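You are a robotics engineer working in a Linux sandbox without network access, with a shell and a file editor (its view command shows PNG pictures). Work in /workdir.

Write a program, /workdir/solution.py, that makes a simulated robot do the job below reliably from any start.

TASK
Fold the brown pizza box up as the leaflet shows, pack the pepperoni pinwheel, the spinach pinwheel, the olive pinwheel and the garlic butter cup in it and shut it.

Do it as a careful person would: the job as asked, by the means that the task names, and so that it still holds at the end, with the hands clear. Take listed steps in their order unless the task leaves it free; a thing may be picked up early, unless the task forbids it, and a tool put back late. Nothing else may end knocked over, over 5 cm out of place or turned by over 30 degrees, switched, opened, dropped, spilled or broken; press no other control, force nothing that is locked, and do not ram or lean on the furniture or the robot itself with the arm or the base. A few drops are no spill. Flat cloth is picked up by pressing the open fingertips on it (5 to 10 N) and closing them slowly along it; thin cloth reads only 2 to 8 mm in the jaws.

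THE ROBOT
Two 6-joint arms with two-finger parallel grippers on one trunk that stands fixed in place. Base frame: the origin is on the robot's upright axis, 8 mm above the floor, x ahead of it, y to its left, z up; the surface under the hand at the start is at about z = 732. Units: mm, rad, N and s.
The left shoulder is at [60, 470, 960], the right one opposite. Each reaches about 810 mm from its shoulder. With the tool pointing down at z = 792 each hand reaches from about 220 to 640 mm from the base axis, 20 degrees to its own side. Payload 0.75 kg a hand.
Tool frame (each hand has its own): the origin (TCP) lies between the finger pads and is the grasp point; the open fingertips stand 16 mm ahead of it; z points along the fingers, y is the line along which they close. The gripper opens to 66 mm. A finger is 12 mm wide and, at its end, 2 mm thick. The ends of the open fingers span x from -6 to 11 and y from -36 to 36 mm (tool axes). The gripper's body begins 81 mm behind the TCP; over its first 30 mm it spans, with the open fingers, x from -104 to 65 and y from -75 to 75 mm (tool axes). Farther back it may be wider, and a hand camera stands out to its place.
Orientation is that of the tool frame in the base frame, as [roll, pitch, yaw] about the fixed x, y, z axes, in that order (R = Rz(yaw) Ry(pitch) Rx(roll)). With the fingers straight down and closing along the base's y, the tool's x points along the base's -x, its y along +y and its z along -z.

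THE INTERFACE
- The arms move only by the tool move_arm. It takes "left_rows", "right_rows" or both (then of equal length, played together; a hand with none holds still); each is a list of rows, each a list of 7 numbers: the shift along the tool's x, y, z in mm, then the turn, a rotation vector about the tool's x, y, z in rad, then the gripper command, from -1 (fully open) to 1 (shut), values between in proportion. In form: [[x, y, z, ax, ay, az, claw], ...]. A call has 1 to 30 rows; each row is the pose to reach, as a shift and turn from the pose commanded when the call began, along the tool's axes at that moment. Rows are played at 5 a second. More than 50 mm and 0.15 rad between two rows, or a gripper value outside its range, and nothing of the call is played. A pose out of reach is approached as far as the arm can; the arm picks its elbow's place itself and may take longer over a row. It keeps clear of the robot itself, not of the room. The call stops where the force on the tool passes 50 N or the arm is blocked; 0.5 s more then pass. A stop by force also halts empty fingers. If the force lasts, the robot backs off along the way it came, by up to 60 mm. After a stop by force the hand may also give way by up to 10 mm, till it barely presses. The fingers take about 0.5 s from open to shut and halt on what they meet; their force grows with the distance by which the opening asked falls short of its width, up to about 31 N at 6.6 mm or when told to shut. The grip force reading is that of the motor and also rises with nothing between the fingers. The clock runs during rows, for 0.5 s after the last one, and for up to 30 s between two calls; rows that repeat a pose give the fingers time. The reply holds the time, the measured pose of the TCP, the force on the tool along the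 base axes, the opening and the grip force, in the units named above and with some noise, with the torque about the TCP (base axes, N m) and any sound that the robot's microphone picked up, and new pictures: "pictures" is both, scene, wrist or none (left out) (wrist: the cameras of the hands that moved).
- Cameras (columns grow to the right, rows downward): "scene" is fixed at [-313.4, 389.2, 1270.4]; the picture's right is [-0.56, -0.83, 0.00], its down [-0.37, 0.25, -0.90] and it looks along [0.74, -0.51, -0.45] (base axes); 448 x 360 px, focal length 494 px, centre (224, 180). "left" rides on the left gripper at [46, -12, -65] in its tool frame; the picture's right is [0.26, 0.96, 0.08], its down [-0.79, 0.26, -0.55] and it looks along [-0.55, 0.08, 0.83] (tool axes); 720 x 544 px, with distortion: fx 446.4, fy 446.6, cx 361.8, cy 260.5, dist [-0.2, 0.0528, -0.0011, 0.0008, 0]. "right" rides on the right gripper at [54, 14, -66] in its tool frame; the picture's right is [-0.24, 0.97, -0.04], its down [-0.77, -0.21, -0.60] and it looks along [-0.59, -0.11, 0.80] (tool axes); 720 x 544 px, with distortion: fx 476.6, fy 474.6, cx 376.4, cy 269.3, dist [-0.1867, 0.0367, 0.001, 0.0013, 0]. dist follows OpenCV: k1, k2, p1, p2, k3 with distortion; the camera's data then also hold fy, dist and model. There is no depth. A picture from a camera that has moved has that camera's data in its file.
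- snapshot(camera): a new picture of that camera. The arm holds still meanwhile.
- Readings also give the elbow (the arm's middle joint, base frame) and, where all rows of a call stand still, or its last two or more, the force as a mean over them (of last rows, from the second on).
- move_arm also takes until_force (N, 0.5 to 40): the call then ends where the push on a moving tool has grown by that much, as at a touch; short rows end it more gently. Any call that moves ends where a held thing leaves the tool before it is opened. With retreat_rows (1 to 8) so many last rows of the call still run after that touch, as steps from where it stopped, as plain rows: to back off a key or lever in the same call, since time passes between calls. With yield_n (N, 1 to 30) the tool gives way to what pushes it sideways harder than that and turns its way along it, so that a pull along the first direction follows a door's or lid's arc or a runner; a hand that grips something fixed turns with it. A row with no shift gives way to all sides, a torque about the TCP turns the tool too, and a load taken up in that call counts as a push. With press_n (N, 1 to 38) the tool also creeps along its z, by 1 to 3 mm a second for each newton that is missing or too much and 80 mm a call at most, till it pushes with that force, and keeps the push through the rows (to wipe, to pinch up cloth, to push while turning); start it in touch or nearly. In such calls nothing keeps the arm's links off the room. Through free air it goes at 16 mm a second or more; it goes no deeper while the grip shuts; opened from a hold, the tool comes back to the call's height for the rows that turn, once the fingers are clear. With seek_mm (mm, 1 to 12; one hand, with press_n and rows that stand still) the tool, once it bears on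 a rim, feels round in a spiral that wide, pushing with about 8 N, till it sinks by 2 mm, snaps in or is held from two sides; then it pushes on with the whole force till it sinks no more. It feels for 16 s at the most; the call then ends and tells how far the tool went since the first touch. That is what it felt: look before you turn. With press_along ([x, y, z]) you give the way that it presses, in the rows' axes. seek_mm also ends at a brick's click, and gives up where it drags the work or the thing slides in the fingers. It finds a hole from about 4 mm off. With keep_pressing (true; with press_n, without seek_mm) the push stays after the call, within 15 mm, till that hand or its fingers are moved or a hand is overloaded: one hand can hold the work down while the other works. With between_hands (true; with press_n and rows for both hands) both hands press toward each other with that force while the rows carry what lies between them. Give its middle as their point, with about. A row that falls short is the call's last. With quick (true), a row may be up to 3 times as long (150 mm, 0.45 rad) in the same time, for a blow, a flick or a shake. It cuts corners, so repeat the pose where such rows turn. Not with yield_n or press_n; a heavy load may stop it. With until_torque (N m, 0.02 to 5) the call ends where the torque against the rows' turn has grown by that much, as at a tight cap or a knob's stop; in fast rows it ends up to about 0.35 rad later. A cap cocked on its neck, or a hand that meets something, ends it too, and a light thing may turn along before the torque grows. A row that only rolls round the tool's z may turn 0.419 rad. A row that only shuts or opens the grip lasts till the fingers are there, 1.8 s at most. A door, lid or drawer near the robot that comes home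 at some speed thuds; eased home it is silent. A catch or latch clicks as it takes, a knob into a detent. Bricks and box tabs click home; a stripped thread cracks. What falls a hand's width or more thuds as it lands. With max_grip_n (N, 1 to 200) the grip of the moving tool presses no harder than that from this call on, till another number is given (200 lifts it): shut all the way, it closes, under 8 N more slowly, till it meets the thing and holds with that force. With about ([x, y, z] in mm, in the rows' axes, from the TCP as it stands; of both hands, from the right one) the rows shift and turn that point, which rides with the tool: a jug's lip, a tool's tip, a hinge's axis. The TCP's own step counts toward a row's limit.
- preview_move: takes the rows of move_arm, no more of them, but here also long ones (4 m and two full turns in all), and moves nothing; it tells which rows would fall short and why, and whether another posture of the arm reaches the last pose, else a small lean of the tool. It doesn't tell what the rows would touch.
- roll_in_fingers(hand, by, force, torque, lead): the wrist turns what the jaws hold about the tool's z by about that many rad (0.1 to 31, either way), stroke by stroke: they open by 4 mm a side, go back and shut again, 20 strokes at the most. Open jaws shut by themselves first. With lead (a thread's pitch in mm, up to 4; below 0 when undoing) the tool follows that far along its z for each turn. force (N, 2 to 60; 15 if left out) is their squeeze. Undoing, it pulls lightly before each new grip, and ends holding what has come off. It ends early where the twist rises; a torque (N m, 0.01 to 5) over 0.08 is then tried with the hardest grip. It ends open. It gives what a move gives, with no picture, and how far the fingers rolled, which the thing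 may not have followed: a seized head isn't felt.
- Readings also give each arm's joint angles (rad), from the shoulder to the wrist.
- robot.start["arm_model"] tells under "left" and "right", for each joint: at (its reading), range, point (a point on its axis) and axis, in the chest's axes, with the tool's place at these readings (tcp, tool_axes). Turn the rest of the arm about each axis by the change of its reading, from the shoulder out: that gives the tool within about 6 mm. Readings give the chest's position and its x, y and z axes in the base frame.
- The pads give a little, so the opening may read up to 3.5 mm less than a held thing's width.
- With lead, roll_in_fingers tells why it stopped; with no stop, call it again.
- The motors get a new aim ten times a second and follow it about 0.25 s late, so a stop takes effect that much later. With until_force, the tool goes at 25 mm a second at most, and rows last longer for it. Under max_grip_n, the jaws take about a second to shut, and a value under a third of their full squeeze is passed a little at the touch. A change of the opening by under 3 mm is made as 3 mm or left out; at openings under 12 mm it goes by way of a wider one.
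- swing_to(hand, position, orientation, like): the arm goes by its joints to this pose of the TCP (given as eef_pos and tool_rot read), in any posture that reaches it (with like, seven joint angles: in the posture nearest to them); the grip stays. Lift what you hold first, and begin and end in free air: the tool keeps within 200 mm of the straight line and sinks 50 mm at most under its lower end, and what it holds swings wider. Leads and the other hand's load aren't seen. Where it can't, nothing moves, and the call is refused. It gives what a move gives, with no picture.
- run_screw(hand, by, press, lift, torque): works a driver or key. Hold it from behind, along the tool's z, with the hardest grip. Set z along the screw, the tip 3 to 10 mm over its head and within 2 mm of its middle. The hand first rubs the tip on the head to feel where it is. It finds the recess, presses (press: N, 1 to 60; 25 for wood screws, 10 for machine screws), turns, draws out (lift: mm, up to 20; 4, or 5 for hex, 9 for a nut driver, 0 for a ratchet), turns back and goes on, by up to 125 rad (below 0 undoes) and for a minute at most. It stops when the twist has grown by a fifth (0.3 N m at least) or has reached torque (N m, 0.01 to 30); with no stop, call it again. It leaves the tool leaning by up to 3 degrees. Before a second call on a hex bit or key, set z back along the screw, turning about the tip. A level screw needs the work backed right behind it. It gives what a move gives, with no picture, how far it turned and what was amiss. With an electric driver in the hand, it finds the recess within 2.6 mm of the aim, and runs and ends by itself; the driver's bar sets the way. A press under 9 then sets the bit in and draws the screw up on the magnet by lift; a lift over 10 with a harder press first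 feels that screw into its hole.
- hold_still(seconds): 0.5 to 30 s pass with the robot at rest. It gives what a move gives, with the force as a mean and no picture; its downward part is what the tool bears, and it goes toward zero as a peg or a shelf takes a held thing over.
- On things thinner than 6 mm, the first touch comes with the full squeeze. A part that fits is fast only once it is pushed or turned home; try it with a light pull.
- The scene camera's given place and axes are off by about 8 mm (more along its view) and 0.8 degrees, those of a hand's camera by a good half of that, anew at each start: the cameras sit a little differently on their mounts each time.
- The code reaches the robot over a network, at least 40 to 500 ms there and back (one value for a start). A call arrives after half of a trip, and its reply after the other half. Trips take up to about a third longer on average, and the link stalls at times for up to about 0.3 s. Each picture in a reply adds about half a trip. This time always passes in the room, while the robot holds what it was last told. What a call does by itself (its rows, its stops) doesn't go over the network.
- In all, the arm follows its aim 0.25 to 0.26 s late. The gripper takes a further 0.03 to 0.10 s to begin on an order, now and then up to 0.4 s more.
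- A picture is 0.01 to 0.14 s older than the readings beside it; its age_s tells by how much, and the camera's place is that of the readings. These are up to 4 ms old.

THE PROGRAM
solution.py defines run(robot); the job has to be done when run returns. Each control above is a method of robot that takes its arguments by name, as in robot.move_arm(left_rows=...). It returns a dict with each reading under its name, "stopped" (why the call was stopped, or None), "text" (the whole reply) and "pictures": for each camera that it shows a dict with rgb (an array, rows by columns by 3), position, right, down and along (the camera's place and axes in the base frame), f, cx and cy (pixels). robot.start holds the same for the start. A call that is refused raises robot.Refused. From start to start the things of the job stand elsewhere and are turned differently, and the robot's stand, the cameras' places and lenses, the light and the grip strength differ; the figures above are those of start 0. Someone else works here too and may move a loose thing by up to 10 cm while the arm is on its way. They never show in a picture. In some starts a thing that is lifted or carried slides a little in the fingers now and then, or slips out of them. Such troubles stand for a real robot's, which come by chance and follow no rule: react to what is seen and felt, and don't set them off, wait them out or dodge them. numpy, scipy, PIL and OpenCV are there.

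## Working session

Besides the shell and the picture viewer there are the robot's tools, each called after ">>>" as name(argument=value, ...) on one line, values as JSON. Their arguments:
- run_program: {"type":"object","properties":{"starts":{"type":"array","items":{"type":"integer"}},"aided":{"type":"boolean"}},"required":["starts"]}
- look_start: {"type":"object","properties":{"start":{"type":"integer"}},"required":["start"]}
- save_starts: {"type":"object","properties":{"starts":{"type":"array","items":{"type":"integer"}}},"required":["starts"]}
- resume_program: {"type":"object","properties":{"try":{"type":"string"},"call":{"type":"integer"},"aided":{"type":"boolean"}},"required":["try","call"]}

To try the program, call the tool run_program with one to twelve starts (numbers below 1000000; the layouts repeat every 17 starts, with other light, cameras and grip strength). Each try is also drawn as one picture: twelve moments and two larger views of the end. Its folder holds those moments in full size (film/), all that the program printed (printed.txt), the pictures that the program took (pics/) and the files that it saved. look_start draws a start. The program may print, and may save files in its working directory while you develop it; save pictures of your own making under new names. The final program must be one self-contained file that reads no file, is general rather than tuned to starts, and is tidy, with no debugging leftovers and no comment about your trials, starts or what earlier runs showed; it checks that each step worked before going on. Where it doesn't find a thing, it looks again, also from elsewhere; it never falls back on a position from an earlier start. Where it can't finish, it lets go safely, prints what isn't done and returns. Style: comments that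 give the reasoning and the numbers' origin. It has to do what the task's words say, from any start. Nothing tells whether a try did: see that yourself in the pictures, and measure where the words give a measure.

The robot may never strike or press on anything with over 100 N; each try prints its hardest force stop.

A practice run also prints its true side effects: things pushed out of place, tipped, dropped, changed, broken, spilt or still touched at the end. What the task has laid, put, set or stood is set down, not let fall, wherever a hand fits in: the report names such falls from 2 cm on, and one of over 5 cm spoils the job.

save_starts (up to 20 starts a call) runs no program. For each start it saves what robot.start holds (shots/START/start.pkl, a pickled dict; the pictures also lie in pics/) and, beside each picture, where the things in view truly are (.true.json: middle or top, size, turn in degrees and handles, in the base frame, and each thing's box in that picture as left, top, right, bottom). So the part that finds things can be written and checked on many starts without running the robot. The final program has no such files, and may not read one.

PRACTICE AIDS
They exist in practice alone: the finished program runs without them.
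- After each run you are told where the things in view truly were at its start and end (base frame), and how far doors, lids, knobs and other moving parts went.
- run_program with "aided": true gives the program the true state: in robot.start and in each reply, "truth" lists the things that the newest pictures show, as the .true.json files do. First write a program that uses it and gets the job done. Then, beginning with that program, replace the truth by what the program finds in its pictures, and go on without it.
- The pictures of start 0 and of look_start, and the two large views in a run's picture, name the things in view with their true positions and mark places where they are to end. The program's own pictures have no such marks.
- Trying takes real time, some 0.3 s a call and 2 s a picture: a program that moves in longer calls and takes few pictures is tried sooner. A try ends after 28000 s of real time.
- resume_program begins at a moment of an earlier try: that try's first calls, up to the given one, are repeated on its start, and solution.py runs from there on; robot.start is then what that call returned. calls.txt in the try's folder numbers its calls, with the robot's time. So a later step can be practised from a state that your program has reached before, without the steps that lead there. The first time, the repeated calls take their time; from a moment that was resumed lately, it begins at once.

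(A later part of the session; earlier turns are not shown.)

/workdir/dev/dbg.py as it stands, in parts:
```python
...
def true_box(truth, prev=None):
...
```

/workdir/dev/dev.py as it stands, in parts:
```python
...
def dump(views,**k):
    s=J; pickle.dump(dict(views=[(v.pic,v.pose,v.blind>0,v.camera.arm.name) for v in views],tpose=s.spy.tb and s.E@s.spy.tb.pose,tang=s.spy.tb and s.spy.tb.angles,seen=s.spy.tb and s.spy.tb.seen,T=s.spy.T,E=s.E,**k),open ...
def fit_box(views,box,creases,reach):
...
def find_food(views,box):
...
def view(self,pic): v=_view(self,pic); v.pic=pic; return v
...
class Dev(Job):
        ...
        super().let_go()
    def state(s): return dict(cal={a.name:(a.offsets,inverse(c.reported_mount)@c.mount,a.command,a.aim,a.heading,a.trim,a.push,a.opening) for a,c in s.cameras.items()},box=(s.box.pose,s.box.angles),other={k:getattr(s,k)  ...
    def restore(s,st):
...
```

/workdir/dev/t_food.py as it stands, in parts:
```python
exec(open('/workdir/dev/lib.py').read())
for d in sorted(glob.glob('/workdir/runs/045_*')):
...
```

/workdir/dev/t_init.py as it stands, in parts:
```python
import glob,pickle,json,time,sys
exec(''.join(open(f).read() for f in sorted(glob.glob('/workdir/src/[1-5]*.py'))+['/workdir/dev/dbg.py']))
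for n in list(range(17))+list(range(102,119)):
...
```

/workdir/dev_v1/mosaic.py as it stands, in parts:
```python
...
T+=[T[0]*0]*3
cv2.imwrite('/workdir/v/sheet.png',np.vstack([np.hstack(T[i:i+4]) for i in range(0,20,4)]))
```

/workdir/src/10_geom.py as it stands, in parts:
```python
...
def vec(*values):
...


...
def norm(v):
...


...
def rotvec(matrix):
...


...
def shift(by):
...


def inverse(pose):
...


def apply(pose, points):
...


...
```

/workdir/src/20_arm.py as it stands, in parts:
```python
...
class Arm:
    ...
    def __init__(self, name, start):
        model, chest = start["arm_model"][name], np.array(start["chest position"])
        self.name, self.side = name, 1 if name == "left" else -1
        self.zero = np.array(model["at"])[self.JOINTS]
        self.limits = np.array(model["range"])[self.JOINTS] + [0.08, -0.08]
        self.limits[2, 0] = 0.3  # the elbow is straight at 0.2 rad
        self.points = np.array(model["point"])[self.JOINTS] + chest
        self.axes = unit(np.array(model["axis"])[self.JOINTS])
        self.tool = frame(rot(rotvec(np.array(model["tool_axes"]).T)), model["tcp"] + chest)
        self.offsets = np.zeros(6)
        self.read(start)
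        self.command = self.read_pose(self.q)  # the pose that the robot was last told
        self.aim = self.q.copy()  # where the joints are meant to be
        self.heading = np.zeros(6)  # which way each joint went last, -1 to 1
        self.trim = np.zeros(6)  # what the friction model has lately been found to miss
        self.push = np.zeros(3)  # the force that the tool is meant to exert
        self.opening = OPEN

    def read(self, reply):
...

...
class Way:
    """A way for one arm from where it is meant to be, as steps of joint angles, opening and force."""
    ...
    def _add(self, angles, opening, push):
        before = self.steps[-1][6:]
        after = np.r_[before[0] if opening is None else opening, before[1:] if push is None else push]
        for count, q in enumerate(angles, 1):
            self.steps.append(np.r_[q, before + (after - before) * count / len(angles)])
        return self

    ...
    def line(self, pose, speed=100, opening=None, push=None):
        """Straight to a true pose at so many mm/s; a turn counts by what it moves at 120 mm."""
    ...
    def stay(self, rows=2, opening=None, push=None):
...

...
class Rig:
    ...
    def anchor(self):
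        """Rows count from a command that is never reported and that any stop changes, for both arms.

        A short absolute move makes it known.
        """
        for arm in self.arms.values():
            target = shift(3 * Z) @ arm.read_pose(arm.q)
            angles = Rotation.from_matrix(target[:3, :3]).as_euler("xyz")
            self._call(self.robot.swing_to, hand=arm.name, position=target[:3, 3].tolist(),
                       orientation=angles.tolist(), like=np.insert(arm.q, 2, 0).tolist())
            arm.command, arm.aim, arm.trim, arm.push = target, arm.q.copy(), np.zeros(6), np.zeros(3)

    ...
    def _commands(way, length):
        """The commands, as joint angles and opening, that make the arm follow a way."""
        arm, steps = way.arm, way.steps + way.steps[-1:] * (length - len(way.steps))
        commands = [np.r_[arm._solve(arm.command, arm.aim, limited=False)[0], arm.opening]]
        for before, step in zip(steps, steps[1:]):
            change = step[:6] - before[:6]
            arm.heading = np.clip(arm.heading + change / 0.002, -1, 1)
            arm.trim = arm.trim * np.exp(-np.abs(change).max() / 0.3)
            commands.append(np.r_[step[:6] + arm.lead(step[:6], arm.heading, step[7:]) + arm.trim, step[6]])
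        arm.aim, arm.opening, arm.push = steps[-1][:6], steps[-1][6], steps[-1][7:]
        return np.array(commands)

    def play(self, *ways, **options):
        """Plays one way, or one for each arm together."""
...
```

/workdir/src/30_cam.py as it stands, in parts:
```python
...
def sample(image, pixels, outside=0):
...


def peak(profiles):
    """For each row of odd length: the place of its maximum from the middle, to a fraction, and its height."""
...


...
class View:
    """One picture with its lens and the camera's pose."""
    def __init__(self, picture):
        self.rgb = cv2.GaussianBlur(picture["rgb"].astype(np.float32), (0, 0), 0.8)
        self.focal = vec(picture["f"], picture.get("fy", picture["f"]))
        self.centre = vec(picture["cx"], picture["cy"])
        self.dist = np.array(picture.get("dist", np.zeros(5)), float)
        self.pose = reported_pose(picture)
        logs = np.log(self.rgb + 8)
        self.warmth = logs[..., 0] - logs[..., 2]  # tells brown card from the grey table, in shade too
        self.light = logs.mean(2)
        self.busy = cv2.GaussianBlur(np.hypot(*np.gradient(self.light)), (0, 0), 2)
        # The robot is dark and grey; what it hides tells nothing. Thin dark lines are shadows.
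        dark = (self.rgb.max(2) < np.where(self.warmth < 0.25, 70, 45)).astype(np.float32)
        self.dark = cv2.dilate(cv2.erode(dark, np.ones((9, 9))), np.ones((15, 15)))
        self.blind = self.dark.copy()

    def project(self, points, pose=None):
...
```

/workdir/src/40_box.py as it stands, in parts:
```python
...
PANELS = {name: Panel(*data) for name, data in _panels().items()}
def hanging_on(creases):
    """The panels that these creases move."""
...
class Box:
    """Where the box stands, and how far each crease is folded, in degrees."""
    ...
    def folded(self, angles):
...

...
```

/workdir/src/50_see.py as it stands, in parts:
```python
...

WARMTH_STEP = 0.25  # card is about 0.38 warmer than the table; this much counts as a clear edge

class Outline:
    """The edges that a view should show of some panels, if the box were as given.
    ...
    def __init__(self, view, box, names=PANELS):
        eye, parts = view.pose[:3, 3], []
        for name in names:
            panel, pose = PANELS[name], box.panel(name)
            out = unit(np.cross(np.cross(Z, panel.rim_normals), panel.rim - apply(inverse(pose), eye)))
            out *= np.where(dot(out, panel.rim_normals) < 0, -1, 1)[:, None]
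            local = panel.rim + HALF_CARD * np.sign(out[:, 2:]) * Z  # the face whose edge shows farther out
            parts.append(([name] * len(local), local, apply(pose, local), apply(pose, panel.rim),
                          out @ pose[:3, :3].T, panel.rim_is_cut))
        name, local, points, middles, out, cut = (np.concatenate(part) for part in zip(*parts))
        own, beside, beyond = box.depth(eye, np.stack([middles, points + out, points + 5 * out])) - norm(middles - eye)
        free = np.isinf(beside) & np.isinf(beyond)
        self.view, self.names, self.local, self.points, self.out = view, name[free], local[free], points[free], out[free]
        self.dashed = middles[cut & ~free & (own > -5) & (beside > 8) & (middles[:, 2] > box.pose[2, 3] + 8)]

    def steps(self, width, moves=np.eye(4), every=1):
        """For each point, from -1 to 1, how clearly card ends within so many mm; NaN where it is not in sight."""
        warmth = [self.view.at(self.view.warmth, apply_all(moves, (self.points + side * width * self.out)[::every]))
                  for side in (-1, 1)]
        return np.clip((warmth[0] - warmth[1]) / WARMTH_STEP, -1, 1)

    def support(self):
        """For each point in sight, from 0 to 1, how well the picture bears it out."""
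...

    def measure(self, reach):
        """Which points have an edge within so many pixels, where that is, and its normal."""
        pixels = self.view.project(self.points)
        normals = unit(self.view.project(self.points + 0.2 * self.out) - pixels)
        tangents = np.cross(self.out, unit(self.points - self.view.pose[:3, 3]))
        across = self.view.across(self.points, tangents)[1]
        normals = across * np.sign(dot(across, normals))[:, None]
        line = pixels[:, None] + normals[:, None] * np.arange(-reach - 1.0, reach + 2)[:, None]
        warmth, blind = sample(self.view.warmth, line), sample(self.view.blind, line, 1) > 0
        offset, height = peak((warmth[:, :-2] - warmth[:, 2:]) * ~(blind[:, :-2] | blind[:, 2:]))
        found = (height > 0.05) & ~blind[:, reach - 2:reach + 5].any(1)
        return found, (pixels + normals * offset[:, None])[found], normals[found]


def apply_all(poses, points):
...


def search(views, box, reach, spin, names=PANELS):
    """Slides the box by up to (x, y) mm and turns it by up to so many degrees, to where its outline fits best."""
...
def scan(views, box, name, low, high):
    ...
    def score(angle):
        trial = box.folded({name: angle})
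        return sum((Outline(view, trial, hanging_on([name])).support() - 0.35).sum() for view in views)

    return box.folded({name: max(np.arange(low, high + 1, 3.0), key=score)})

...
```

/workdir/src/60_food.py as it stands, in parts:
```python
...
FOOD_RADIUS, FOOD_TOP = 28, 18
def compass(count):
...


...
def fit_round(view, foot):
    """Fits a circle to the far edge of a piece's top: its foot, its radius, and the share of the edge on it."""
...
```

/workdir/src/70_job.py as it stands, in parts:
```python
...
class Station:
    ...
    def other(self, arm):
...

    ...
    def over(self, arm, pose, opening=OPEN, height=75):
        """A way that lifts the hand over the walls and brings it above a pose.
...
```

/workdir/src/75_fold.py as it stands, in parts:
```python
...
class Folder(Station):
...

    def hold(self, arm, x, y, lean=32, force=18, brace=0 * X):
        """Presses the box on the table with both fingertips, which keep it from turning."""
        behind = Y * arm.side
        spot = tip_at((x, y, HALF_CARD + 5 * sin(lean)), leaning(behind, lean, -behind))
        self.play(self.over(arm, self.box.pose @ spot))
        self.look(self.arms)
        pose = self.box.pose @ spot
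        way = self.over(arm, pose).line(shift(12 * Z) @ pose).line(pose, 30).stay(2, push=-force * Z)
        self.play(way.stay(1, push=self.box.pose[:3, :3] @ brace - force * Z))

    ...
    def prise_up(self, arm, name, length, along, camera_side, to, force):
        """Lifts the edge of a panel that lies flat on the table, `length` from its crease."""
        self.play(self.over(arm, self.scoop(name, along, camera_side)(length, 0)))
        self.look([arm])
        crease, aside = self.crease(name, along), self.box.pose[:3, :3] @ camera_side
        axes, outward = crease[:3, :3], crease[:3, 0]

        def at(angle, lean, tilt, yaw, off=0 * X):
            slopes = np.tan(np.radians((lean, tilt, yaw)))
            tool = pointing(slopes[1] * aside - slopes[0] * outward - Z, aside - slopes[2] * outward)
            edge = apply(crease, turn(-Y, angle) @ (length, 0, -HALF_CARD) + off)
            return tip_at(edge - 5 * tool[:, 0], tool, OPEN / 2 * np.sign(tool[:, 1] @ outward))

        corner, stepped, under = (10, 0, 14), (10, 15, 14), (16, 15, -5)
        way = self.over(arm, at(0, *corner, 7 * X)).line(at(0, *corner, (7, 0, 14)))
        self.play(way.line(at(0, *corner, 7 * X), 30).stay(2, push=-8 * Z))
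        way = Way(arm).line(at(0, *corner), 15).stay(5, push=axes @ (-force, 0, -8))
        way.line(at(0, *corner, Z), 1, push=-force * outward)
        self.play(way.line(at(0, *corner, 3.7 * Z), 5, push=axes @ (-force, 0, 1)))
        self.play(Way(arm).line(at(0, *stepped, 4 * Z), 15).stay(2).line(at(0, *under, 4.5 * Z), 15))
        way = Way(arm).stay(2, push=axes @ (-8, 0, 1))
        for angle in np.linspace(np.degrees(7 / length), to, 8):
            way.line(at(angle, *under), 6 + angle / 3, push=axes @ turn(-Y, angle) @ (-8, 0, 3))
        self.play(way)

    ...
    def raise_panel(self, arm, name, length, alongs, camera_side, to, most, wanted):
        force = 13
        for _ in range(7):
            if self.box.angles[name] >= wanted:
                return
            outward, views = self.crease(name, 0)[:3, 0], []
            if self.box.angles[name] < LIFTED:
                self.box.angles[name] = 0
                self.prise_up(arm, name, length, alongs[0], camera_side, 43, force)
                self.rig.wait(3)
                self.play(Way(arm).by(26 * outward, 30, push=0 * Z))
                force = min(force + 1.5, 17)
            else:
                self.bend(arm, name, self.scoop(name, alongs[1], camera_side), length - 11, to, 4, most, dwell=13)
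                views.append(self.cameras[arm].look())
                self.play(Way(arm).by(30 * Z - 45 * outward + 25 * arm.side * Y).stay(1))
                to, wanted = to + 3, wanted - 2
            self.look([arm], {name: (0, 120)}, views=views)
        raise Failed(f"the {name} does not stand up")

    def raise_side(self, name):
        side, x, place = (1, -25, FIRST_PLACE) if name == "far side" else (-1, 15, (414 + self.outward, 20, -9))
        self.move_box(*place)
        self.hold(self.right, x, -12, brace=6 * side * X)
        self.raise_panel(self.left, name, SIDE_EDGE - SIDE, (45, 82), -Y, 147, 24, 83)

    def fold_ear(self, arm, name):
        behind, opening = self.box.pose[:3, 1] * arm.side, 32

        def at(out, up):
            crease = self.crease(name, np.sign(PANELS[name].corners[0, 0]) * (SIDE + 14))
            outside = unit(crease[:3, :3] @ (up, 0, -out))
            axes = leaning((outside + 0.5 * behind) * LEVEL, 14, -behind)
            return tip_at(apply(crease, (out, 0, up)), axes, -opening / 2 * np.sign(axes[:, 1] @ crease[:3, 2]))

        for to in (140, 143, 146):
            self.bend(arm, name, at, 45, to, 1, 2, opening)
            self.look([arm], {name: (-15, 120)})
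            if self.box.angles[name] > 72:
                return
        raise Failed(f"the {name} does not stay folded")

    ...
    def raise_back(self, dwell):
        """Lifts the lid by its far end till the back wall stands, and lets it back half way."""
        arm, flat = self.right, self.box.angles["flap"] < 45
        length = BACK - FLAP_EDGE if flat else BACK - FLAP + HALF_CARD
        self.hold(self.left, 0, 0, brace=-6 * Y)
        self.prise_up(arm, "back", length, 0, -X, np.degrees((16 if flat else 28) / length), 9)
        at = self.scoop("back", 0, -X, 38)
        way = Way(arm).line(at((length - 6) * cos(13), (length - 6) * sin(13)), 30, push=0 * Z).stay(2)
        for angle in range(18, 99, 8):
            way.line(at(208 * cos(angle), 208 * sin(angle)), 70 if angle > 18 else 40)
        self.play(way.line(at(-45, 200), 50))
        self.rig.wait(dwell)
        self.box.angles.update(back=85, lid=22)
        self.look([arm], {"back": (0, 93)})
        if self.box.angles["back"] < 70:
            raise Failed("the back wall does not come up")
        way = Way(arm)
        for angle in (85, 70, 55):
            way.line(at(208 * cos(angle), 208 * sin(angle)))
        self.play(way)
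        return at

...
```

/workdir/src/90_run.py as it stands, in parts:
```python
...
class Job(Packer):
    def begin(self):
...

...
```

```bash
cd /workdir && cat > dev/lib.py <<'E'
import glob,pickle,json,time,sys,warnings
warnings.simplefilter('ignore')
exec(''.join(open(f).read() for f in sorted(glob.glob('/workdir/src/[1-6]*.py'))+['/workdir/dev/dbg.py']))
def load(f):
    """-> dict, views, prior box, true box"""
    D=pickle.load(open(f,'rb')); V=[]
    for p,pose,bl,n in D['views']:
        v=View(p); v.pose=pose; v.blind=np.maximum(v.dark,bl.astype(np.float32)); v.raw=p['rgb']; v.arm=n; V.append(v)
    return D,V,Box(D['pose0']).folded(D['ang0']),D['tpose'] is not None and Box(D['tpose']).folded(D['tang'])
def W(run,n,tag='box'): return glob.glob(f'/workdir/runs/{run}/w{n:04d}_{tag}.pkl')[0]
def err(b,t):
    d=inverse(t.pose)@b.pose; return np.r_[d[:2,3],np.degrees(rotvec(d[:3,:3])[2])]
def draw(v,b,txt=''):
    im=v.raw[...,::-1].copy(); o=Outline(v,b)
    for P,c in ((o.points,(0,255,0)),(o.dashed,(255,0,255))):
        for p in v.project(P): cv2.circle(im,tuple(int(x) for x in p),3,c,-1)
    im[v.blind>0]//=2; cv2.putText(im,txt,(5,25),0,.9,(0,255,255),2); return im
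def sheet(I,c=4,w=400):
    I=[cv2.resize(i,(w,w*3//4),interpolation=cv2.INTER_AREA) for i in I]; I+=[I[0]*0]*(-len(I)%c); cv2.imwrite('/workdir/v/sheet.png',np.vstack([np.hstack(I[i:i+c]) for i in range(0,len(I),c)]))
E
cat > show <<'E'
#!/usr/bin/env python3
"""./show cols width run:n[:view] ... -> v/sheet.png with the true outline (prior if no truth)"""
exec(open('/workdir/dev/lib.py').read()); I=[]
for a in sys.argv[3:]:
    r,n,*k=a.split(':'); D,V,b0,t=load(W(r.replace('_','*'),int(n),'*'))
    for i,v in enumerate(V):
        if not k or str(i) in k[0]: s=Outline(v,t or b0).support(); I.append(draw(v,t or b0,f'{a} n{len(s)} {s.mean():.2f}'))
sheet(I,int(sys.argv[1]),int(sys.argv[2]))
E
chmod +x show; ./show 3 480 046_102:204 046_102:206 046_116:154 046_116:231
```

```text
(no output)
```

View /workdir/v/sheet.png

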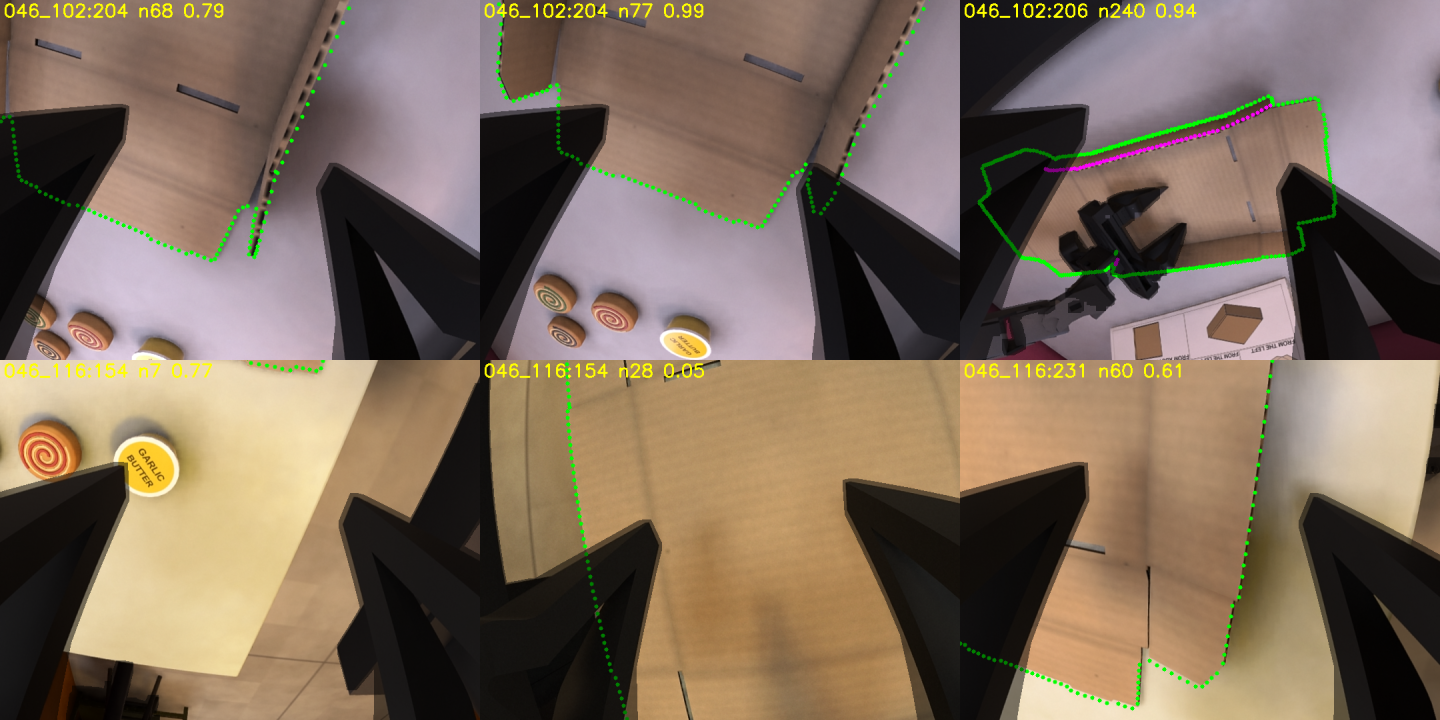

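```bash
cd /workdir && cat > /tmp/t2.py <<'E'
exec(open('/workdir/dev/lib.py').read())
for r,n in (('046*102',204),('046*102',206),('046*109',208),('046*109',210)):
    D,V,b0,t=load(W(r,n))
    for ears in (0,-10):
        b=b0.folded({'near front ear':ears,'near back ear':ears})
        print(r,n,ears,' '.join(f"{a}:{sum((Outline(v,b.folded({'near side':a}),hanging_on(['near side'])).support()-.35).sum() for v in V):.0f}" for a in list(range(0,60,12))+list(range(63,121,3))))
E
python3 /tmp/t2.py
cat > /tmp/t3.py <<'E'
exec(open('/workdir/dev/lib.py').read())
np.set_printoptions(precision=2)
def pairs(V,b):
    E,N=[],[]
    for v in V:
        o=Outline(v,b); L=np.log(v.rgb+8)
        if not len(o.points): continue
        f=lambda w:np.stack([v.at(L[...,k].copy(),o.points+w*o.out) for k in range(3)],-1)
        ok=(o.points[:,0]>300)
        E.append((f(-4)-f(4))[ok]); N+= [(f(5)-f(13))[ok],(f(-13)-f(-5))[ok]]
    E,N=np.vstack(E),np.vstack(N); return [x[np.isfinite(x).all(1)] for x in (E,N)]
S={}
for d in sorted(glob.glob('/workdir/runs/045*')):
    D=pickle.load(open(d+'/survey.pkl','rb')); V=[]
    for p,pose,bl,n in D['views']:
        v=View(p); v.pose=pose; v.blind=np.maximum(v.dark,bl.astype(np.float32)); V.append(v)
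    S[d[-12:]]=pairs(V,Box(D['box']))
for d in sorted(glob.glob('/workdir/runs/046*')):
    P=[]
    for f in sorted(glob.glob(d+'/w*_box.pkl'))[:22]:
        D,V,b0,t=load(f); P.append(pairs(V,t))
    S[d[-12:]]=[np.vstack(x) for x in zip(*P)]
pickle.dump(S,open('/tmp/S.pkl','wb'))
for k,(E,N) in S.items():
    print(k,len(E),'RG,GB',np.median(E[:,0]-E[:,1]).round(2),np.median(E[:,1]-E[:,2]).round(2),end=' | ')
    for w in (1,.5,.25,0,-.15):
        c=vec(1,w-1,-w); e,n=E@c,N@c; m=np.median(e); print(f'w{w}: m{m:.2f} miss{np.mean(e<m/2)*100:.0f} fa{np.mean(abs(n)>m/2)*100:.0f}',end=' ')
    print()
E
python3 /tmp/t3.py
```

```text
046*102 204 0 0:-15 12:-15 24:-14 36:-13 48:-12 63:-13 66:-13 69:-12 72:-11 75:-11 78:-10 81:-3 84:6 87:10 90:-2 93:-3 96:-10 99:-13 102:-14 105:-13 108:-12 111:-14 114:-17 117:-17 120:-17
046*102 204 -10 0:-15 12:-14 24:-13 36:-12 48:-11 63:-12 66:-12 69:-12 72:-13 75:-13 78:-13 81:-4 84:11 87:21 90:6 93:-6 96:-19 99:-21 102:-21 105:-18 108:-19 111:-23 114:-24 117:-24 120:-25
046*102 206 0 0:-16 12:-15 24:-15 36:-14 48:-12 63:-9 66:-6 69:11 72:70 75:55 78:46 81:47 84:59 87:56 90:53 93:25 96:21 99:22 102:22 105:20 108:15 111:15 114:14 117:14 120:15
046*102 206 -10 0:-16 12:-16 24:-16 36:-16 48:-15 63:-17 66:-17 69:-2 72:47 75:49 78:41 81:41 84:66 87:68 90:69 93:38 96:30 99:31 102:31 105:30 108:28 111:27 114:24 117:24 120:23
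046*109 208 0 0:-14 12:-14 24:-12 36:-11 48:-10 63:-9 66:-10 69:-10 72:-9 75:-7 78:-7 81:-1 84:8 87:13 90:0 93:-10 96:-15 99:-11 102:-13 105:-15 108:-11 111:-11 114:-13 117:-16 120:-17
046*109 208 -10 0:-14 12:-13 24:-12 36:-11 48:-10 63:-10 66:-11 69:-11 72:-10 75:-9 78:-9 81:-3 84:13 87:30 90:19 93:-3 96:-10 99:-16 102:-19 105:-21 108:-19 111:-20 114:-25 117:-26 120:-26
046*109 210 0 0:-21 12:-20 24:-18 36:-17 48:-11 63:7 66:17 69:24 72:29 75:26 78:27 81:31 84:27 87:24 90:12 93:9 96:8 99:8 102:7 105:6 108:5 111:5 114:5 117:5 120:5
046*109 210 -10 0:-21 12:-21 24:-22 36:-22 48:-18 63:-5 66:7 69:15 72:32 75:28 78:27 81:40 84:42 87:42 90:27 93:20 96:19 99:18 102:17 105:16 108:15 111:13 114:13 117:12 120:11
045_start102 1275 RG,GB 0.13 0.22 | w1: m0.34 miss0 fa1 w0.5: m0.24 miss0 fa1 w0.25: m0.18 miss0 fa1 w0: m0.13 miss0 fa1 w-0.15: m0.10 miss0 fa1 
045_start103 1378 RG,GB 0.13 0.32 | w1: m0.45 miss0 fa2 w0.5: m0.29 miss0 fa2 w0.25: m0.21 miss0 fa2 w0: m0.13 miss0 fa2 w-0.15: m0.08 miss0 fa2 
045_start106 1880 RG,GB 0.17 0.2 | w1: m0.37 miss1 fa3 w0.5: m0.27 miss1 fa3 w0.25: m0.22 miss1 fa3 w0: m0.17 miss1 fa3 w-0.15: m0.14 miss1 fa3 
045_start107 1226 RG,GB 0.14 0.23 | w1: m0.37 miss0 fa1 w0.5: m0.25 miss0 fa1 w0.25: m0.20 miss1 fa1 w0: m0.14 miss1 fa1 w-0.15: m0.10 miss1 fa1 
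045_start113 1214 RG,GB 0.13 0.25 | w1: m0.38 miss0 fa1 w0.5: m0.26 miss0 fa1 w0.25: m0.19 miss0 fa1 w0: m0.13 miss0 fa1 w-0.15: m0.09 miss0 fa1 
045_start115 1747 RG,GB 0.13 0.26 | w1: m0.39 miss0 fa1 w0.5: m0.26 miss0 fa1 w0.25: m0.20 miss0 fa1 w0: m0.13 miss0 fa1 w-0.15: m0.09 miss1 fa1 
045_start116 2128 RG,GB 0.16 0.12 | w1: m0.28 miss1 fa3 w0.5: m0.22 miss1 fa3 w0.25: m0.19 miss1 fa3 w0: m0.16 miss1 fa3 w-0.15: m0.15 miss1 fa3 
045_start117 1601 RG,GB 0.12 0.19 | w1: m0.32 miss0 fa1 w0.5: m0.22 miss0 fa1 w0.25: m0.17 miss0 fa1 w0: m0.12 miss0 fa1 w-0.15: m0.09 miss0 fa1 
046_start102 2285 RG,GB 0.13 0.23 | w1: m0.36 miss6 fa3 w0.5: m0.25 miss6 fa3 w0.25: m0.19 miss6 fa3 w0: m0.13 miss7 fa4 w-0.15: m0.10 miss7 fa4 
046_start109 2604 RG,GB 0.17 0.29 | w1: m0.45 miss3 fa5 w0.5: m0.31 miss3 fa5 w0.25: m0.24 miss3 fa5 w0: m0.17 miss4 fa5 w-0.15: m0.12 miss4 fa5 
046_start116 1552 RG,GB 0.19 0.15 | w1: m0.33 miss4 fa1 w0.5: m0.26 miss3 fa1 w0.25: m0.22 miss2 fa1 w0: m0.19 miss2 fa1 w-0.15: m0.17 miss1 fa1 
```

```bash
cd /workdir && cat dev/t_init.py; cat > /tmp/t4.py <<'E'
exec(open('/workdir/dev/lib.py').read())
np.set_printoptions(precision=2)
I=[]
for d in sorted(glob.glob('/workdir/shots/*'),key=lambda s:int(s.split('/')[-1])):
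    st=pickle.load(open(d+'/start.pkl','rb')); T=json.load(open(glob.glob(d+'/pics/*scene.true.json')[0])); T=T if isinstance(T,list) else T['things']
    b=true_box(T); v=View(st['pictures']['scene']); b=search([v],b,32,6); L=np.log(v.rgb+8); o=Outline(v,b)
    f=lambda w:np.nanmedian(np.stack([v.at(L[...,k].copy(),o.points+w*o.out) for k in range(3)],-1)[o.points[:,0]>330],0)
    c,t=f(-12),f(12); e=c-t; print(d[15:],f'{e[0]-e[1]:.2f},{e[1]-e[2]:.2f},L{e.mean():.2f}',end=' | ')
    I.append(st['pictures']['scene']['rgb'][...,::-1])
sheet(I,9,160)
E
python3 /tmp/t4.py
```

```text
import glob,pickle,json,time,sys
exec(''.join(open(f).read() for f in sorted(glob.glob('/workdir/src/[1-5]*.py'))+['/workdir/dev/dbg.py']))
for n in list(range(17))+list(range(102,119)):
    S=pickle.load(open(f'/workdir/shots/{n}/start.pkl','rb')); T=[]
    for f in glob.glob(f'/workdir/shots/{n}/pics/*.true.json'):
        d=json.load(open(f)); T+=d if isinstance(d,list) else d.get('things',d)
    tb=true_box(T); V=[View(p) for p in S['pictures'].values()]; t=time.time()
    b=search(V,Box(shift((380,-200,742))),(140,240),28)
    print(n,(b.pose-tb.pose)[:3,3].round(),np.degrees(rotvec(b.pose[:3,:3]@tb.pose[:3,:3].T)[2]).round(1),[(k,int(np.isfinite(s).sum()),np.nanmean(s).round(2)) for k,v in zip(S['pictures'],V) for s in [Outline(v,b).steps(12)]],'%.1fs'%(time.time()-t))
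0 0.20,0.21,L-0.09 | 1 0.14,0.23,L-0.16 | 2 0.14,0.19,L-0.15 | 3 0.13,0.24,L-0.04 | 4 0.14,0.17,L-0.31 | 5 0.08,0.22,L-0.24 | 6 0.13,0.15,L-0.09 | 7 0.10,0.25,L-0.15 | 8 0.08,0.20,L-0.17 | 9 0.13,0.17,L-0.25 | 10 0.15,0.20,L-0.19 | 11 0.17,0.15,L-0.15 | 12 0.16,0.31,L-0.28 | 13 0.15,0.24,L-0.21 | 14 0.10,0.15,L-0.09 | 15 0.05,0.28,L-0.17 | 16 0.12,0.17,L-0.16 | 102 0.11,0.22,L-0.10 | 103 0.14,0.28,L-0.33 | 104 0.10,0.23,L-0.04 | 105 0.14,0.19,L-0.23 | 106 0.18,0.20,L-0.18 | 107 0.10,0.27,L-0.06 | 108 0.10,0.15,L-0.24 | 109 0.14,0.23,L-0.07 | 110 0.11,0.24,L-0.22 | 111 0.16,0.19,L-0.14 | 112 0.10,0.27,L-0.14 | 113 0.13,0.27,L-0.18 | 114 0.18,0.22,L-0.14 | 115 0.16,0.28,L-0.10 | 116 0.11,0.09,L-0.10 | 117 0.09,0.20,L-0.11 | 118 0.15,0.14,L-0.20 | 
```

View /workdir/v/sheet.png

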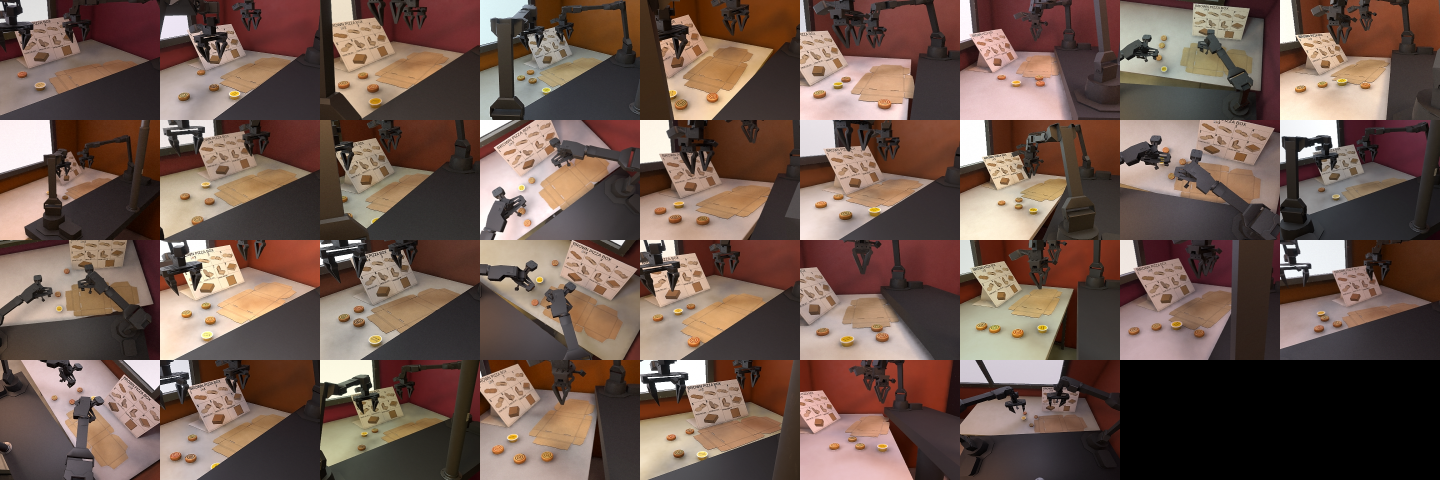

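```bash
cd /workdir
python3 - <<'E'
import re
def sub(f,a,b,n=1):
    s=open(f).read(); assert s.count(a)>=1,(f,a); open(f,'w').write(s.replace(a,b) if n==0 else s.replace(a,b,n))
open('/workdir/dev/ed.py','w').write('''def sub(f,a,b,n=1):
    import glob; f=glob.glob(f'/workdir/src/{f}*')[0] if f[0].isdigit() else '/workdir/'+f
    s=open(f).read(); assert s.count(a)==n or n==0 and a in s,(f,a,s.count(a)); open(f,'w').write(s.replace(a,b))
''')
exec(open('/workdir/dev/ed.py').read())
sub('20','''        for count, q in enumerate(angles, 1):
            self.steps.append(np.r_[q, before + (after - before) * count / len(angles)])
''','''        self.steps += list(np.hstack([angles, np.linspace(before, after, len(angles) + 1)[1:]]))
''')
sub('20','''        self.trim = np.zeros(6)  # what the friction model has lately been found to miss
''','')
sub('20','arm.command, arm.aim, arm.trim, arm.push = target, arm.q.copy(), np.zeros(6), np.zeros(3)','arm.command, arm.aim, arm.push = target, arm.q.copy(), np.zeros(3)')
sub('20','''            change = step[:6] - before[:6]
            arm.heading = np.clip(arm.heading + change / 0.002, -1, 1)
            arm.trim = arm.trim * np.exp(-np.abs(change).max() / 0.3)
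''','''            arm.heading = np.clip(arm.heading + (step - before)[:6] / 0.002, -1, 1)
''')
sub('20',' + arm.trim, step[6]',', step[6]')
sub('dev/dev.py','a.heading,a.trim,a.push,a.opening) for','a.heading,0,a.push,a.opening) for')
sub('30','''        self.warmth = logs[..., 0] - logs[..., 2]  # tells brown card from the grey table, in shade too
''','''        self.warmth = logs[..., 0] - logs[..., 2]
        self.redness = logs[..., 0] - 0.75 * logs[..., 1] - 0.25 * logs[..., 2]
''')
sub('50','WARMTH_STEP = 0.25  # card is about 0.38 warmer than the table; this much counts as a clear edge','CLEAR_STEP = 0.125  # card is about 0.19 redder than the table; this much counts as a clear edge')
sub('50','''        warmth = [self.view.at(self.view.warmth, apply_all(moves, (self.points + side * width * self.out)[::every]))
                  for side in (-1, 1)]
        return np.clip((warmth[0] - warmth[1]) / WARMTH_STEP, -1, 1)''','''        inside, outside = (apply_all(moves, (self.points + side * width * self.out)[::every]) for side in (-1, 1))
        step = self.view.at(self.view.redness, inside) - self.view.at(self.view.redness, outside)
        return np.clip(step / CLEAR_STEP, -1, 1)''')
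sub('50','''        warmth, blind = sample(self.view.warmth, line), sample(self.view.blind, line, 1) > 0
        offset, height = peak((warmth[:, :-2] - warmth[:, 2:]) * ~(blind[:, :-2] | blind[:, 2:]))
        found = (height > 0.05)''','''        redness, blind = sample(self.view.redness, line), sample(self.view.blind, line, 1) > 0
        offset, height = peak((redness[:, :-2] - redness[:, 2:]) * ~(blind[:, :-2] | blind[:, 2:]))
        found = (height > CLEAR_STEP / 5)''')
sub('50','points + out, points + 5 * out','points + 0.1 * out, points + 5 * out')
sub('50','''        return sum((Outline(view, trial, hanging_on([name])).support() - 0.35).sum() for view in views)

''','''        return sum((Outline(view, trial, names).support() - 0.35).sum() for view in views)

    names = hanging_on([name]) + [PANELS[name].parent]
''')
sub('75','''    def hold(self, arm, x, y, lean=32, force=18, brace=0 * X):''','''    def hold(self, arm, x, y, lean=32, force=18):''')
sub('75','''        way = self.over(arm, pose).line(shift(12 * Z) @ pose).line(pose, 30).stay(2, push=-force * Z)
        self.play(way.stay(1, push=self.box.pose[:3, :3] @ brace - force * Z))''','''        self.play(self.over(arm, pose).line(shift(12 * Z) @ pose).line(pose, 30).stay(2, push=-force * Z))''')
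sub('75',', brace=6 * side * X','',2); sub('75',', brace=-6 * Y','',2)
sub('75','''        corner, stepped, under =''','''        def brace(way, newtons):
            return way.stay(5, push=way.arm.push * Z + newtons * outward)

        corner, stepped, under =''')
sub('75','''push=axes @ (-force, 0, 1)))''','''push=axes @ (-force, 0, 1)),
                  brace(Way(self.other(arm)).stay(3), force - 3))''')
sub('75','''@ (-8, 0, 3))
        self.play(way)''','''@ (-8, 0, 3))
        self.play(way, brace(Way(self.other(arm)), 4))''')
sub('75','''                to, wanted = to + 3, wanted - 2
''','''                to, wanted = to + 2, wanted - 5
                self.box.angles.update(dict.fromkeys(hanging_on([name])[1:], -7))
''')
sub('75','147, 24, 83)','147, 24, 81)')
sub('75','{name: (-15, 120)}','{name: (-36, 120)}')
E
cat > dev/t_fit.py <<'E'
"""python3 dev/t_fit.py runglob [-a]: refits saved looks; prints bad ones"""
exec(open('/workdir/dev/lib.py').read()); n=0; t0=time.time(); S=[]
for f in sorted(glob.glob(f'/workdir/runs/{sys.argv[1]}/w*_box.pkl')):
    D,V,b0,t=load(f)
    if not V or not t: continue
    if '/046' in f:
        if min(t.angles.values())<-12: continue
        for k in t.angles:
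            if 'ear' in k and b0.angles[k]==0 and t.angles[PANELS[k].parent]>45: b0.angles[k]=-7
    b=fit_box(V,b0,D['creases'],D['reach']); n+=1; tag=f.split('/')[3][4:].replace('start','')+':'+f[-12:-8]
    if b is None: s=np.concatenate([Outline(v,t).support() for v in V]); print(tag,'FAIL n',len(s),s.mean().round(2),list(D['creases'])); continue
    e=err(b,t); da={k:(round(b.angles[k]),round(t.angles[k])) for k in t.angles if (k in t.seen or k in D['creases']) and abs(b.angles[k]-t.angles[k])>(3 if k in D['creases'] else 6)}
    S.append(np.concatenate([Outline(v,b).support() for v in V]).mean())
    if '-a' in sys.argv or norm(e[:2])>4.5 or abs(e[2])>1.2 or da: print(tag,e,'%.2f'%S[-1],da)
print(n,'looks %.1fs each'%((time.time()-t0)/n),'support pct',np.percentile(S,[0,10,50]).round(2).tolist())
E
python3 dev/t_fit.py '046*'; ./pr FOOD 200 | awk 'NR%3==1'
```

```text
== runs/046_start102
[42] FOOD 1v [570. 396.]spi[-4.8 -0.2]
[55] FOOD 1v [392. 123.]gar[0.3 -1.1]
[67] FOOD 2v [316. 121.]oli[-1.9 -1.7]
== runs/046_start109
[38] FOOD 14v [430. 152.]pep[0.6 -2.1] [620. 139.]oli[-0.5 -1.6] [330. 92.]gar[2.2 -2.8] [546. 145.]spi[-0.9 -1.3]
[51] FOOD 1v [621. 137.]oli[-0.1 -2.9] [547. 143.]spi[0.6 -2.4]
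[68] FOOD 1v [409. 396.]oli[1.4 -3.9] [489. 393.]spi[0.8 -5.6]
== runs/046_start116
[37] FOOD 1v [375. -5.]spi[-0. -0.1] [561. -139.]oli[-5.4 3.5]
[54] FOOD 1v [368. 20.]pep[-4.3 -5.5]
[67] FOOD 1v [299. -94.]gar[1.6 -2.4]
[84] FOOD 1v [369. 21.]oli[-3.2 -3.3]
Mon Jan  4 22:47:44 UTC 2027Traceback (most recent call last):
  File "/workdir/dev/t_fit.py", line 12, in <module>
    e=err(b,t); da={k:(round(b.angles[k]),round(t.angles[k])) for k in t.angles if (k in t.seen or k in D['creases']) and abs(b.angles[k]-t.angles[k])>(3 if k in D['creases'] else 6)}
                                                                                         ^^^^^^
AttributeError: 'Box' object has no attribute 'seen'
```

```bash
cd /workdir && sed -i "s/k in t.seen or/k in D['seen'] or/" dev/t_fit.py && python3 dev/t_fit.py '046*'; sed 's/  */ /g; s/\[ /[/g' runs/046_start116/printed.txt | sed -n '/^STEP clear/,/^STEP centre/p' | grep -E "FOOD|carry|#" | cut -d'|' -f1 | cut -c1-150 | head -42
```

```text
102:0084 [ 0.1 -5.1  0.5] 0.70 {}
102:0206 [2.1 0.6 0.2] 0.96 {'near side': (81, 86)}
109:0162 [ 1.7 -1.2 -0.1] 0.96 {'far back ear': (-7, -1)}
109:0181 [ 1.1 -1.8  0.3] 1.00 {'far back ear': (-7, -1)}
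109:0188 [ 0.9 -1.4  0.3] 0.96 {'far front ear': (-7, -1), 'far back ear': (-7, -1)}
109:0208 [ 1.2 -1.2 -0.1] 0.98 {'far back ear': (-7, -1)}
109:0210 [-0.  -0.9 -0.2] 0.99 {'far back ear': (-7, -1)}
116:0154 FAIL n 34 0.31 []
116:0170 [ 2.9 -4.  -0. ] 1.00 {}
116:0189 [ 2.8 -1.4 -0.1] 0.93 {'far side': (87, 84), 'far back ear': (-7, 0)}
116:0200 [ 0.7 -1.8  0.1] 0.81 {'far back ear': (-7, 0)}
116:0203 [ 0.2 -1.8  0.2] 0.80 {'far back ear': (-7, 0)}
116:0208 [ 0.3 -1.7  0. ] 0.83 {'far back ear': (-8, 0)}
116:0211 [0.8 3.1 0.3] 0.97 {'far back ear': (-7, 0)}
116:0215 [-0.4 -2.8  0.1] 0.99 {'far front ear': (-7, 0), 'far back ear': (-7, 0)}
116:0222 [-0.6 -3.   0.3] 0.98 {'far back ear': (-7, 0)}
116:0224 [-0.2 -2.9  0.2] 0.99 {'far front ear': (-7, 0), 'far back ear': (-7, 0)}
116:0231 [-0.6 -3.4  0.2] 0.83 {'far back ear': (-7, 0)}
50 looks 0.4s each support pct [0.7, 0.81, 0.98]
[30] FOOD 12v [549. -27.]pep[-2.9 -2.4] [564. -144.]oli[-2.8 -1.7] [299. -93.]gar[1.4 -1.8]
[34] FOOD 13v [377. -5.]spi[1.5 0.4] [549. -27.]pep[-2.8 -2.4] [564. -144.]oli[-2.8 -1.7] [297. -94.]gar[-0.5 -3.1]
[37] FOOD 1v [375. -5.]spi[-0. -0.1] [561. -139.]oli[-5.4 3.5]
[38 94s] P carry:1409 l[-47. 341. 3.] d[-0.5 0.1 1.1] F[1. -2. 2.] g66/0.1 
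[39 97s] P carry:1411 l[-48. 342. -1.] d[-1.6 1.1 -2.9] F[2. -4. 2.] g49/3.6 
[40 99s] P carry:1416 l[-47. 340. 35.] d[-0.6 -0.8 1.1] F[1. 0. -3.] g49/3.4 
[41 102s] P carry:1416 l[156. 736. 34.] d[-2.3 -0.1 0.4] F[-9. 2. 0.] g49/3.6 
[42 104s] P carry:1416 l[156. 737. -1.] d[-2.4 1.4 -2.1] F[-2. -0. 2.] g49/3.9 
[43 106s] P carry:1425 l[158. 737. 67.] d[0. 1.3 -1. ] F[0. -0. -3.] g66/0.0 
[44] FOOD 1v [569. 396.]spi[2. -2.7]
[47] FOOD 1v [546. -27.]pep[-5.7 -2.2]
[48 121s] P carry:1409 r[126. 319. 4.] d[-0.9 0.4 0.4] F[-6. -6. 2.] g66/0.0 
[49 124s] P carry:1411 r[128. 320. 5.] d[1. 1.7 1.7] F[-1. -0. 2.] g49/2.5 
[50 126s] P carry:1416 r[125. 317. 33.] d[-2.3 -1. -2.5] F[3. 3. -3.] g49/3.1 
[51 128s] P carry:1416 r[-47. 370. 34.] d[1. -0. -0.9] F[4. 7. -3.] g49/2.4 
[52 129s] P carry:1416 r[-49. 371. 4.] d[-0.5 0.5 1.6] F[-3. -5. 5.] g49/3.1 
[53 132s] P carry:1425 r[-50. 371. 71.] d[-1.8 0.7 2. ] F[0. -0. -4.] g66/0.1 
[54] FOOD 1v [368. 20.]pep[-4.3 -5.5]
[57] FOOD 1v [372. 25.]pep[0.2 -0.9] [563. -139.]oli[-4.2 3.1]
[58 146s] P carry:1409 l[-49. 372. 3.] d[-0.1 0.9 0.4] F[1. -1. 2.] g66/0.1 
[59 148s] P carry:1411 l[-48. 373. 0.] d[0.2 2.2 -2.2] F[-2. 2. 2.] g49/2.9 
[60 150s] P carry:1416 l[-47. 372. 34.] d[1.4 0.8 0.1] F[0. -1. -4.] g49/3.2 
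[61 153s] P carry:1416 l[77. 739. 31.] d[-0.8 0.6 -2. ] F[-7. 2. 0.] g49/3.2 
[62 155s] P carry:1416 l[79. 738. 1.] d[0.4 0.4 0.1] F[2. -0. 2.] g49/3.0 
[63 157s] P carry:1425 l[79. 740. 67.] d[0.4 1.7 -1.6] F[-0. 1. -4.] g66/0.1 
[64] FOOD 1v [491. 395.]pep[2.2 -2.2] [567. 396.]spi[-0.5 -2.4]
[67] FOOD 1v [299. -94.]gar[1.6 -2.4]
[68 169s] P carry:1409 l[-125. 254. -0.] d[-1.2 2.1 -2.9] F[-3. 6. 2.] g66/0.1 
[69 172s] P carry:1411 l[-124. 253. -1.] d[-0.8 1.9 -3.3] F[-4. 7. 1.] g48/4.0 
[70 173s] P carry:1416 l[-123. 251. 34.] d[1. -0.8 -0.7] F[0. -2. -4.] g48/4.0 
[71 177s] P carry:1416 l[1. 736. 34.] d[-0.3 -3. -0.2] F[6. -1. -4.] g48/4.2 
[72 179s] P carry:1416 l[-0. 739. 3.] d[-1.3 -0.3 0.9] F[1. -0. 3.] g48/4.0 
[73 181s] P carry:1425 l[2. 740. 66.] d[1.1 0.3 -2.5] F[-1. -0. -5.] g66/0.1 
[74] FOOD 1v [489. 395.]pep[-0.4 -2.1] [567. 396.]spi[-0.5 -2.3] [411. 394.]gar[5.6 -2.1]
[77] FOOD 1v [564. -143.]oli[-3.1 -0.5]
[78 196s] P carry:1409 r[140. 200. 3.] d[-0. 0.6 0.9] F[1. 0. 3.] g66/0.0 
[79 199s] P carry:1411 r[138. 200. -1.] d[-1.4 0.9 -3.9] F[3. 2. 5.] g48/4.2 
[80 200s] P carry:1416 r[139. 201. 35.] d[-0.5 2.2 0.9] F[1. 0. -4.] g48/3.8 
[81 203s] P carry:1416 r[-49. 366. 36.] d[1.4 -0.7 2.4] F[-6. -8. 0.] g48/3.8 
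[82 204s] P carry:1416 r[-51. 367. 2.] d[-0.4 -0.4 0.2] F[1. 1. 2.] g48/3.7 
[83 207s] P carry:1425 r[-51. 368. 70.] d[-0.5 0.6 1.5] F[-1. 0. -3.] g66/0.0 
[84] FOOD 1v [369. 21.]oli[-3.2 -3.3]
```

```bash
cd /workdir && sed 's/  */ /g; s/\[ /[/g' runs/046_start109/printed.txt | sed -n '/^STEP clear/,/^\[45/p' | grep -E "FOOD|#" | cut -c1-150; cat > dev/t_food.py <<'E'
exec(open('/workdir/dev/lib.py').read())
C=[]
for d in sorted(glob.glob('/workdir/runs/045*')):
    D=pickle.load(open(d+'/survey.pkl','rb')); V=[]
    for p,pose,bl,n in D['views']:
        v=View(p); v.pose=pose; v.blind=np.maximum(v.dark,bl.astype(np.float32)); V.append(v)
    C.append((d[-3:],V,Box(D['box']),D))
for f in sorted(glob.glob('/workdir/runs/%s/w*_food.pkl'%sys.argv[1])):
    D=pickle.load(open(f,'rb'))
    if len(D['views'])==1: D,V,b,t=load(f); C.append((f.split('/')[3][9:]+':'+f[-13:-9],V,b,D))
for w,g in eval(sys.argv[2]) if sys.argv[2:] else [(None,1)]:
    E=[];bad=[]
    for tag,V,b,D in C:
        if w is not None:
            for v in V: L=np.log(v.rgb+8); v.warmth=np.float32(g*(L@vec(1,w-1,-w)))
        T={k[:3]:apply(D['E'],t['centre']) for k,t in D['T'].items() if 'pinw' in k or 'cup' in k}; F=find_food(V,b)
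        if len(V)>1:
            e=[min(norm((f-t)[:2]) for t in T.values()) for f in F]
            if len(F)!=4 or max(e)>6: bad.append((tag,np.round(e).tolist()))
        else:
            tip=apply(V[0].pose,(0,0,130)); k=min(T,key=lambda k:norm(T[k]-tip))
            if norm(T[k]-tip)>110: continue
            e=min([norm((f-T[k])[:2]) for f in F]+[99]); E.append(e)
            if e>5: bad.append((tag,k,round(e,1)))
    print(w,g,len(E),np.percentile(E,[50,75,90]),*bad)
E
python3 dev/t_food.py '046*' '[(1,1),(.5,1.4),(.25,1.9),(.25,1.5)]' | sed 's/np.float64//g'
```

```text
[31] FOOD 12v
[35] FOOD 13v [426. 155.]pep[-3.2 0.9] [331. 94.]gar[2.5 -1.1] [619. 141.]oli[-2.1 0.6]
[38] FOOD 14v [430. 152.]pep[0.6 -2.1] [620. 139.]oli[-0.5 -1.6] [330. 92.]gar[2.2 -2.8] [546. 145.]spi[-0.9 -1.3]
[41] FOOD 1v [622. 138.]oli[1.1 -2.6] [429. 152.]pep[0.5 -2.5]
1 1 29 [3.1 4.6 5.3] ('116', [4.0, 3.0, 3.0, 6.0]) ('117', [0.0, 3.0, 8.0, 4.0]) ('102:0052', 'pep', (5.0)) ('102:0077', 'oli', (5.7)) ('109:0078', 'gar', (5.2)) ('116:0047', 'pep', (6.1)) ('116:0054', 'pep', (7.0))
0.5 1.4 29 [3.1 4.7 5.3] ('117', [9.0, 3.0, 0.0, 4.0]) ('102:0052', 'pep', (5.2)) ('102:0077', 'oli', (5.8)) ('109:0078', 'gar', (5.2)) ('116:0047', 'pep', (6.5)) ('116:0054', 'pep', (7.7))
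0.25 1.9 29 [ 3.2  4.7 24.4] ('102', [2.0, 0.0, 8.0, 2.0]) ('103', [2.0, 1.0, 7.0, 3.0]) ('116', [7.0, 3.0, 4.0, 2.0]) ('102:0052', 'pep', (5.3)) ('102:0077', 'oli', (5.8)) ('109:0048', 'pep', 99) ('109:0078', 'gar', (5.1)) ('116:0047', 'pep', 99) ('116:0054', 'pep', 99)
0.25 1.5 29 [ 3.2  4.7 24.4] ('102', [8.0, 2.0, 0.0, 2.0]) ('103', [2.0, 7.0, 3.0, 1.0]) ('116', [7.0, 3.0, 4.0, 2.0]) ('102:0052', 'pep', (5.3)) ('102:0077', 'oli', (5.8)) ('109:0048', 'pep', 99) ('109:0078', 'gar', (5.1)) ('116:0047', 'pep', 99) ('116:0054', 'pep', 99)
```

```bash
cd /workdir && cat > showf <<'E'
#!/usr/bin/env python3
"""./showf cols width run:n ... food fits (green) and truth (red)"""
exec(open('/workdir/dev/lib.py').read()); I=[]
for a in sys.argv[3:]:
    r,n,*k=a.split(':'); D,V,b0,t=load(W(r.replace('_','*'),int(n),'food')); v=V[-1]; im=v.raw[...,::-1].copy()
    for f in find_food([v],b0):
        f,r,s=fit_round(v,f)
        for p in v.project(np.vstack([f+FOOD_TOP*Z+r*compass(40),f+20*Z])): cv2.circle(im,tuple(map(int,p)),2,(0,255,0),-1)
    for k,t in D['T'].items():
        if 'pinw' in k or 'cup' in k: cv2.circle(im,tuple(map(int,v.project(apply(D['E'],t['centre'])+10*Z))),4,(255,0,0),-1)
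    cv2.putText(im,a,(5,25),0,.9,(0,255,255),2); I.append(im)
sheet(I,int(sys.argv[1]),int(sys.argv[2]))
E
chmod +x showf; ./showf 3 440 046_116:47 046_116:54 046_102:77
```

```text
(no output)
```

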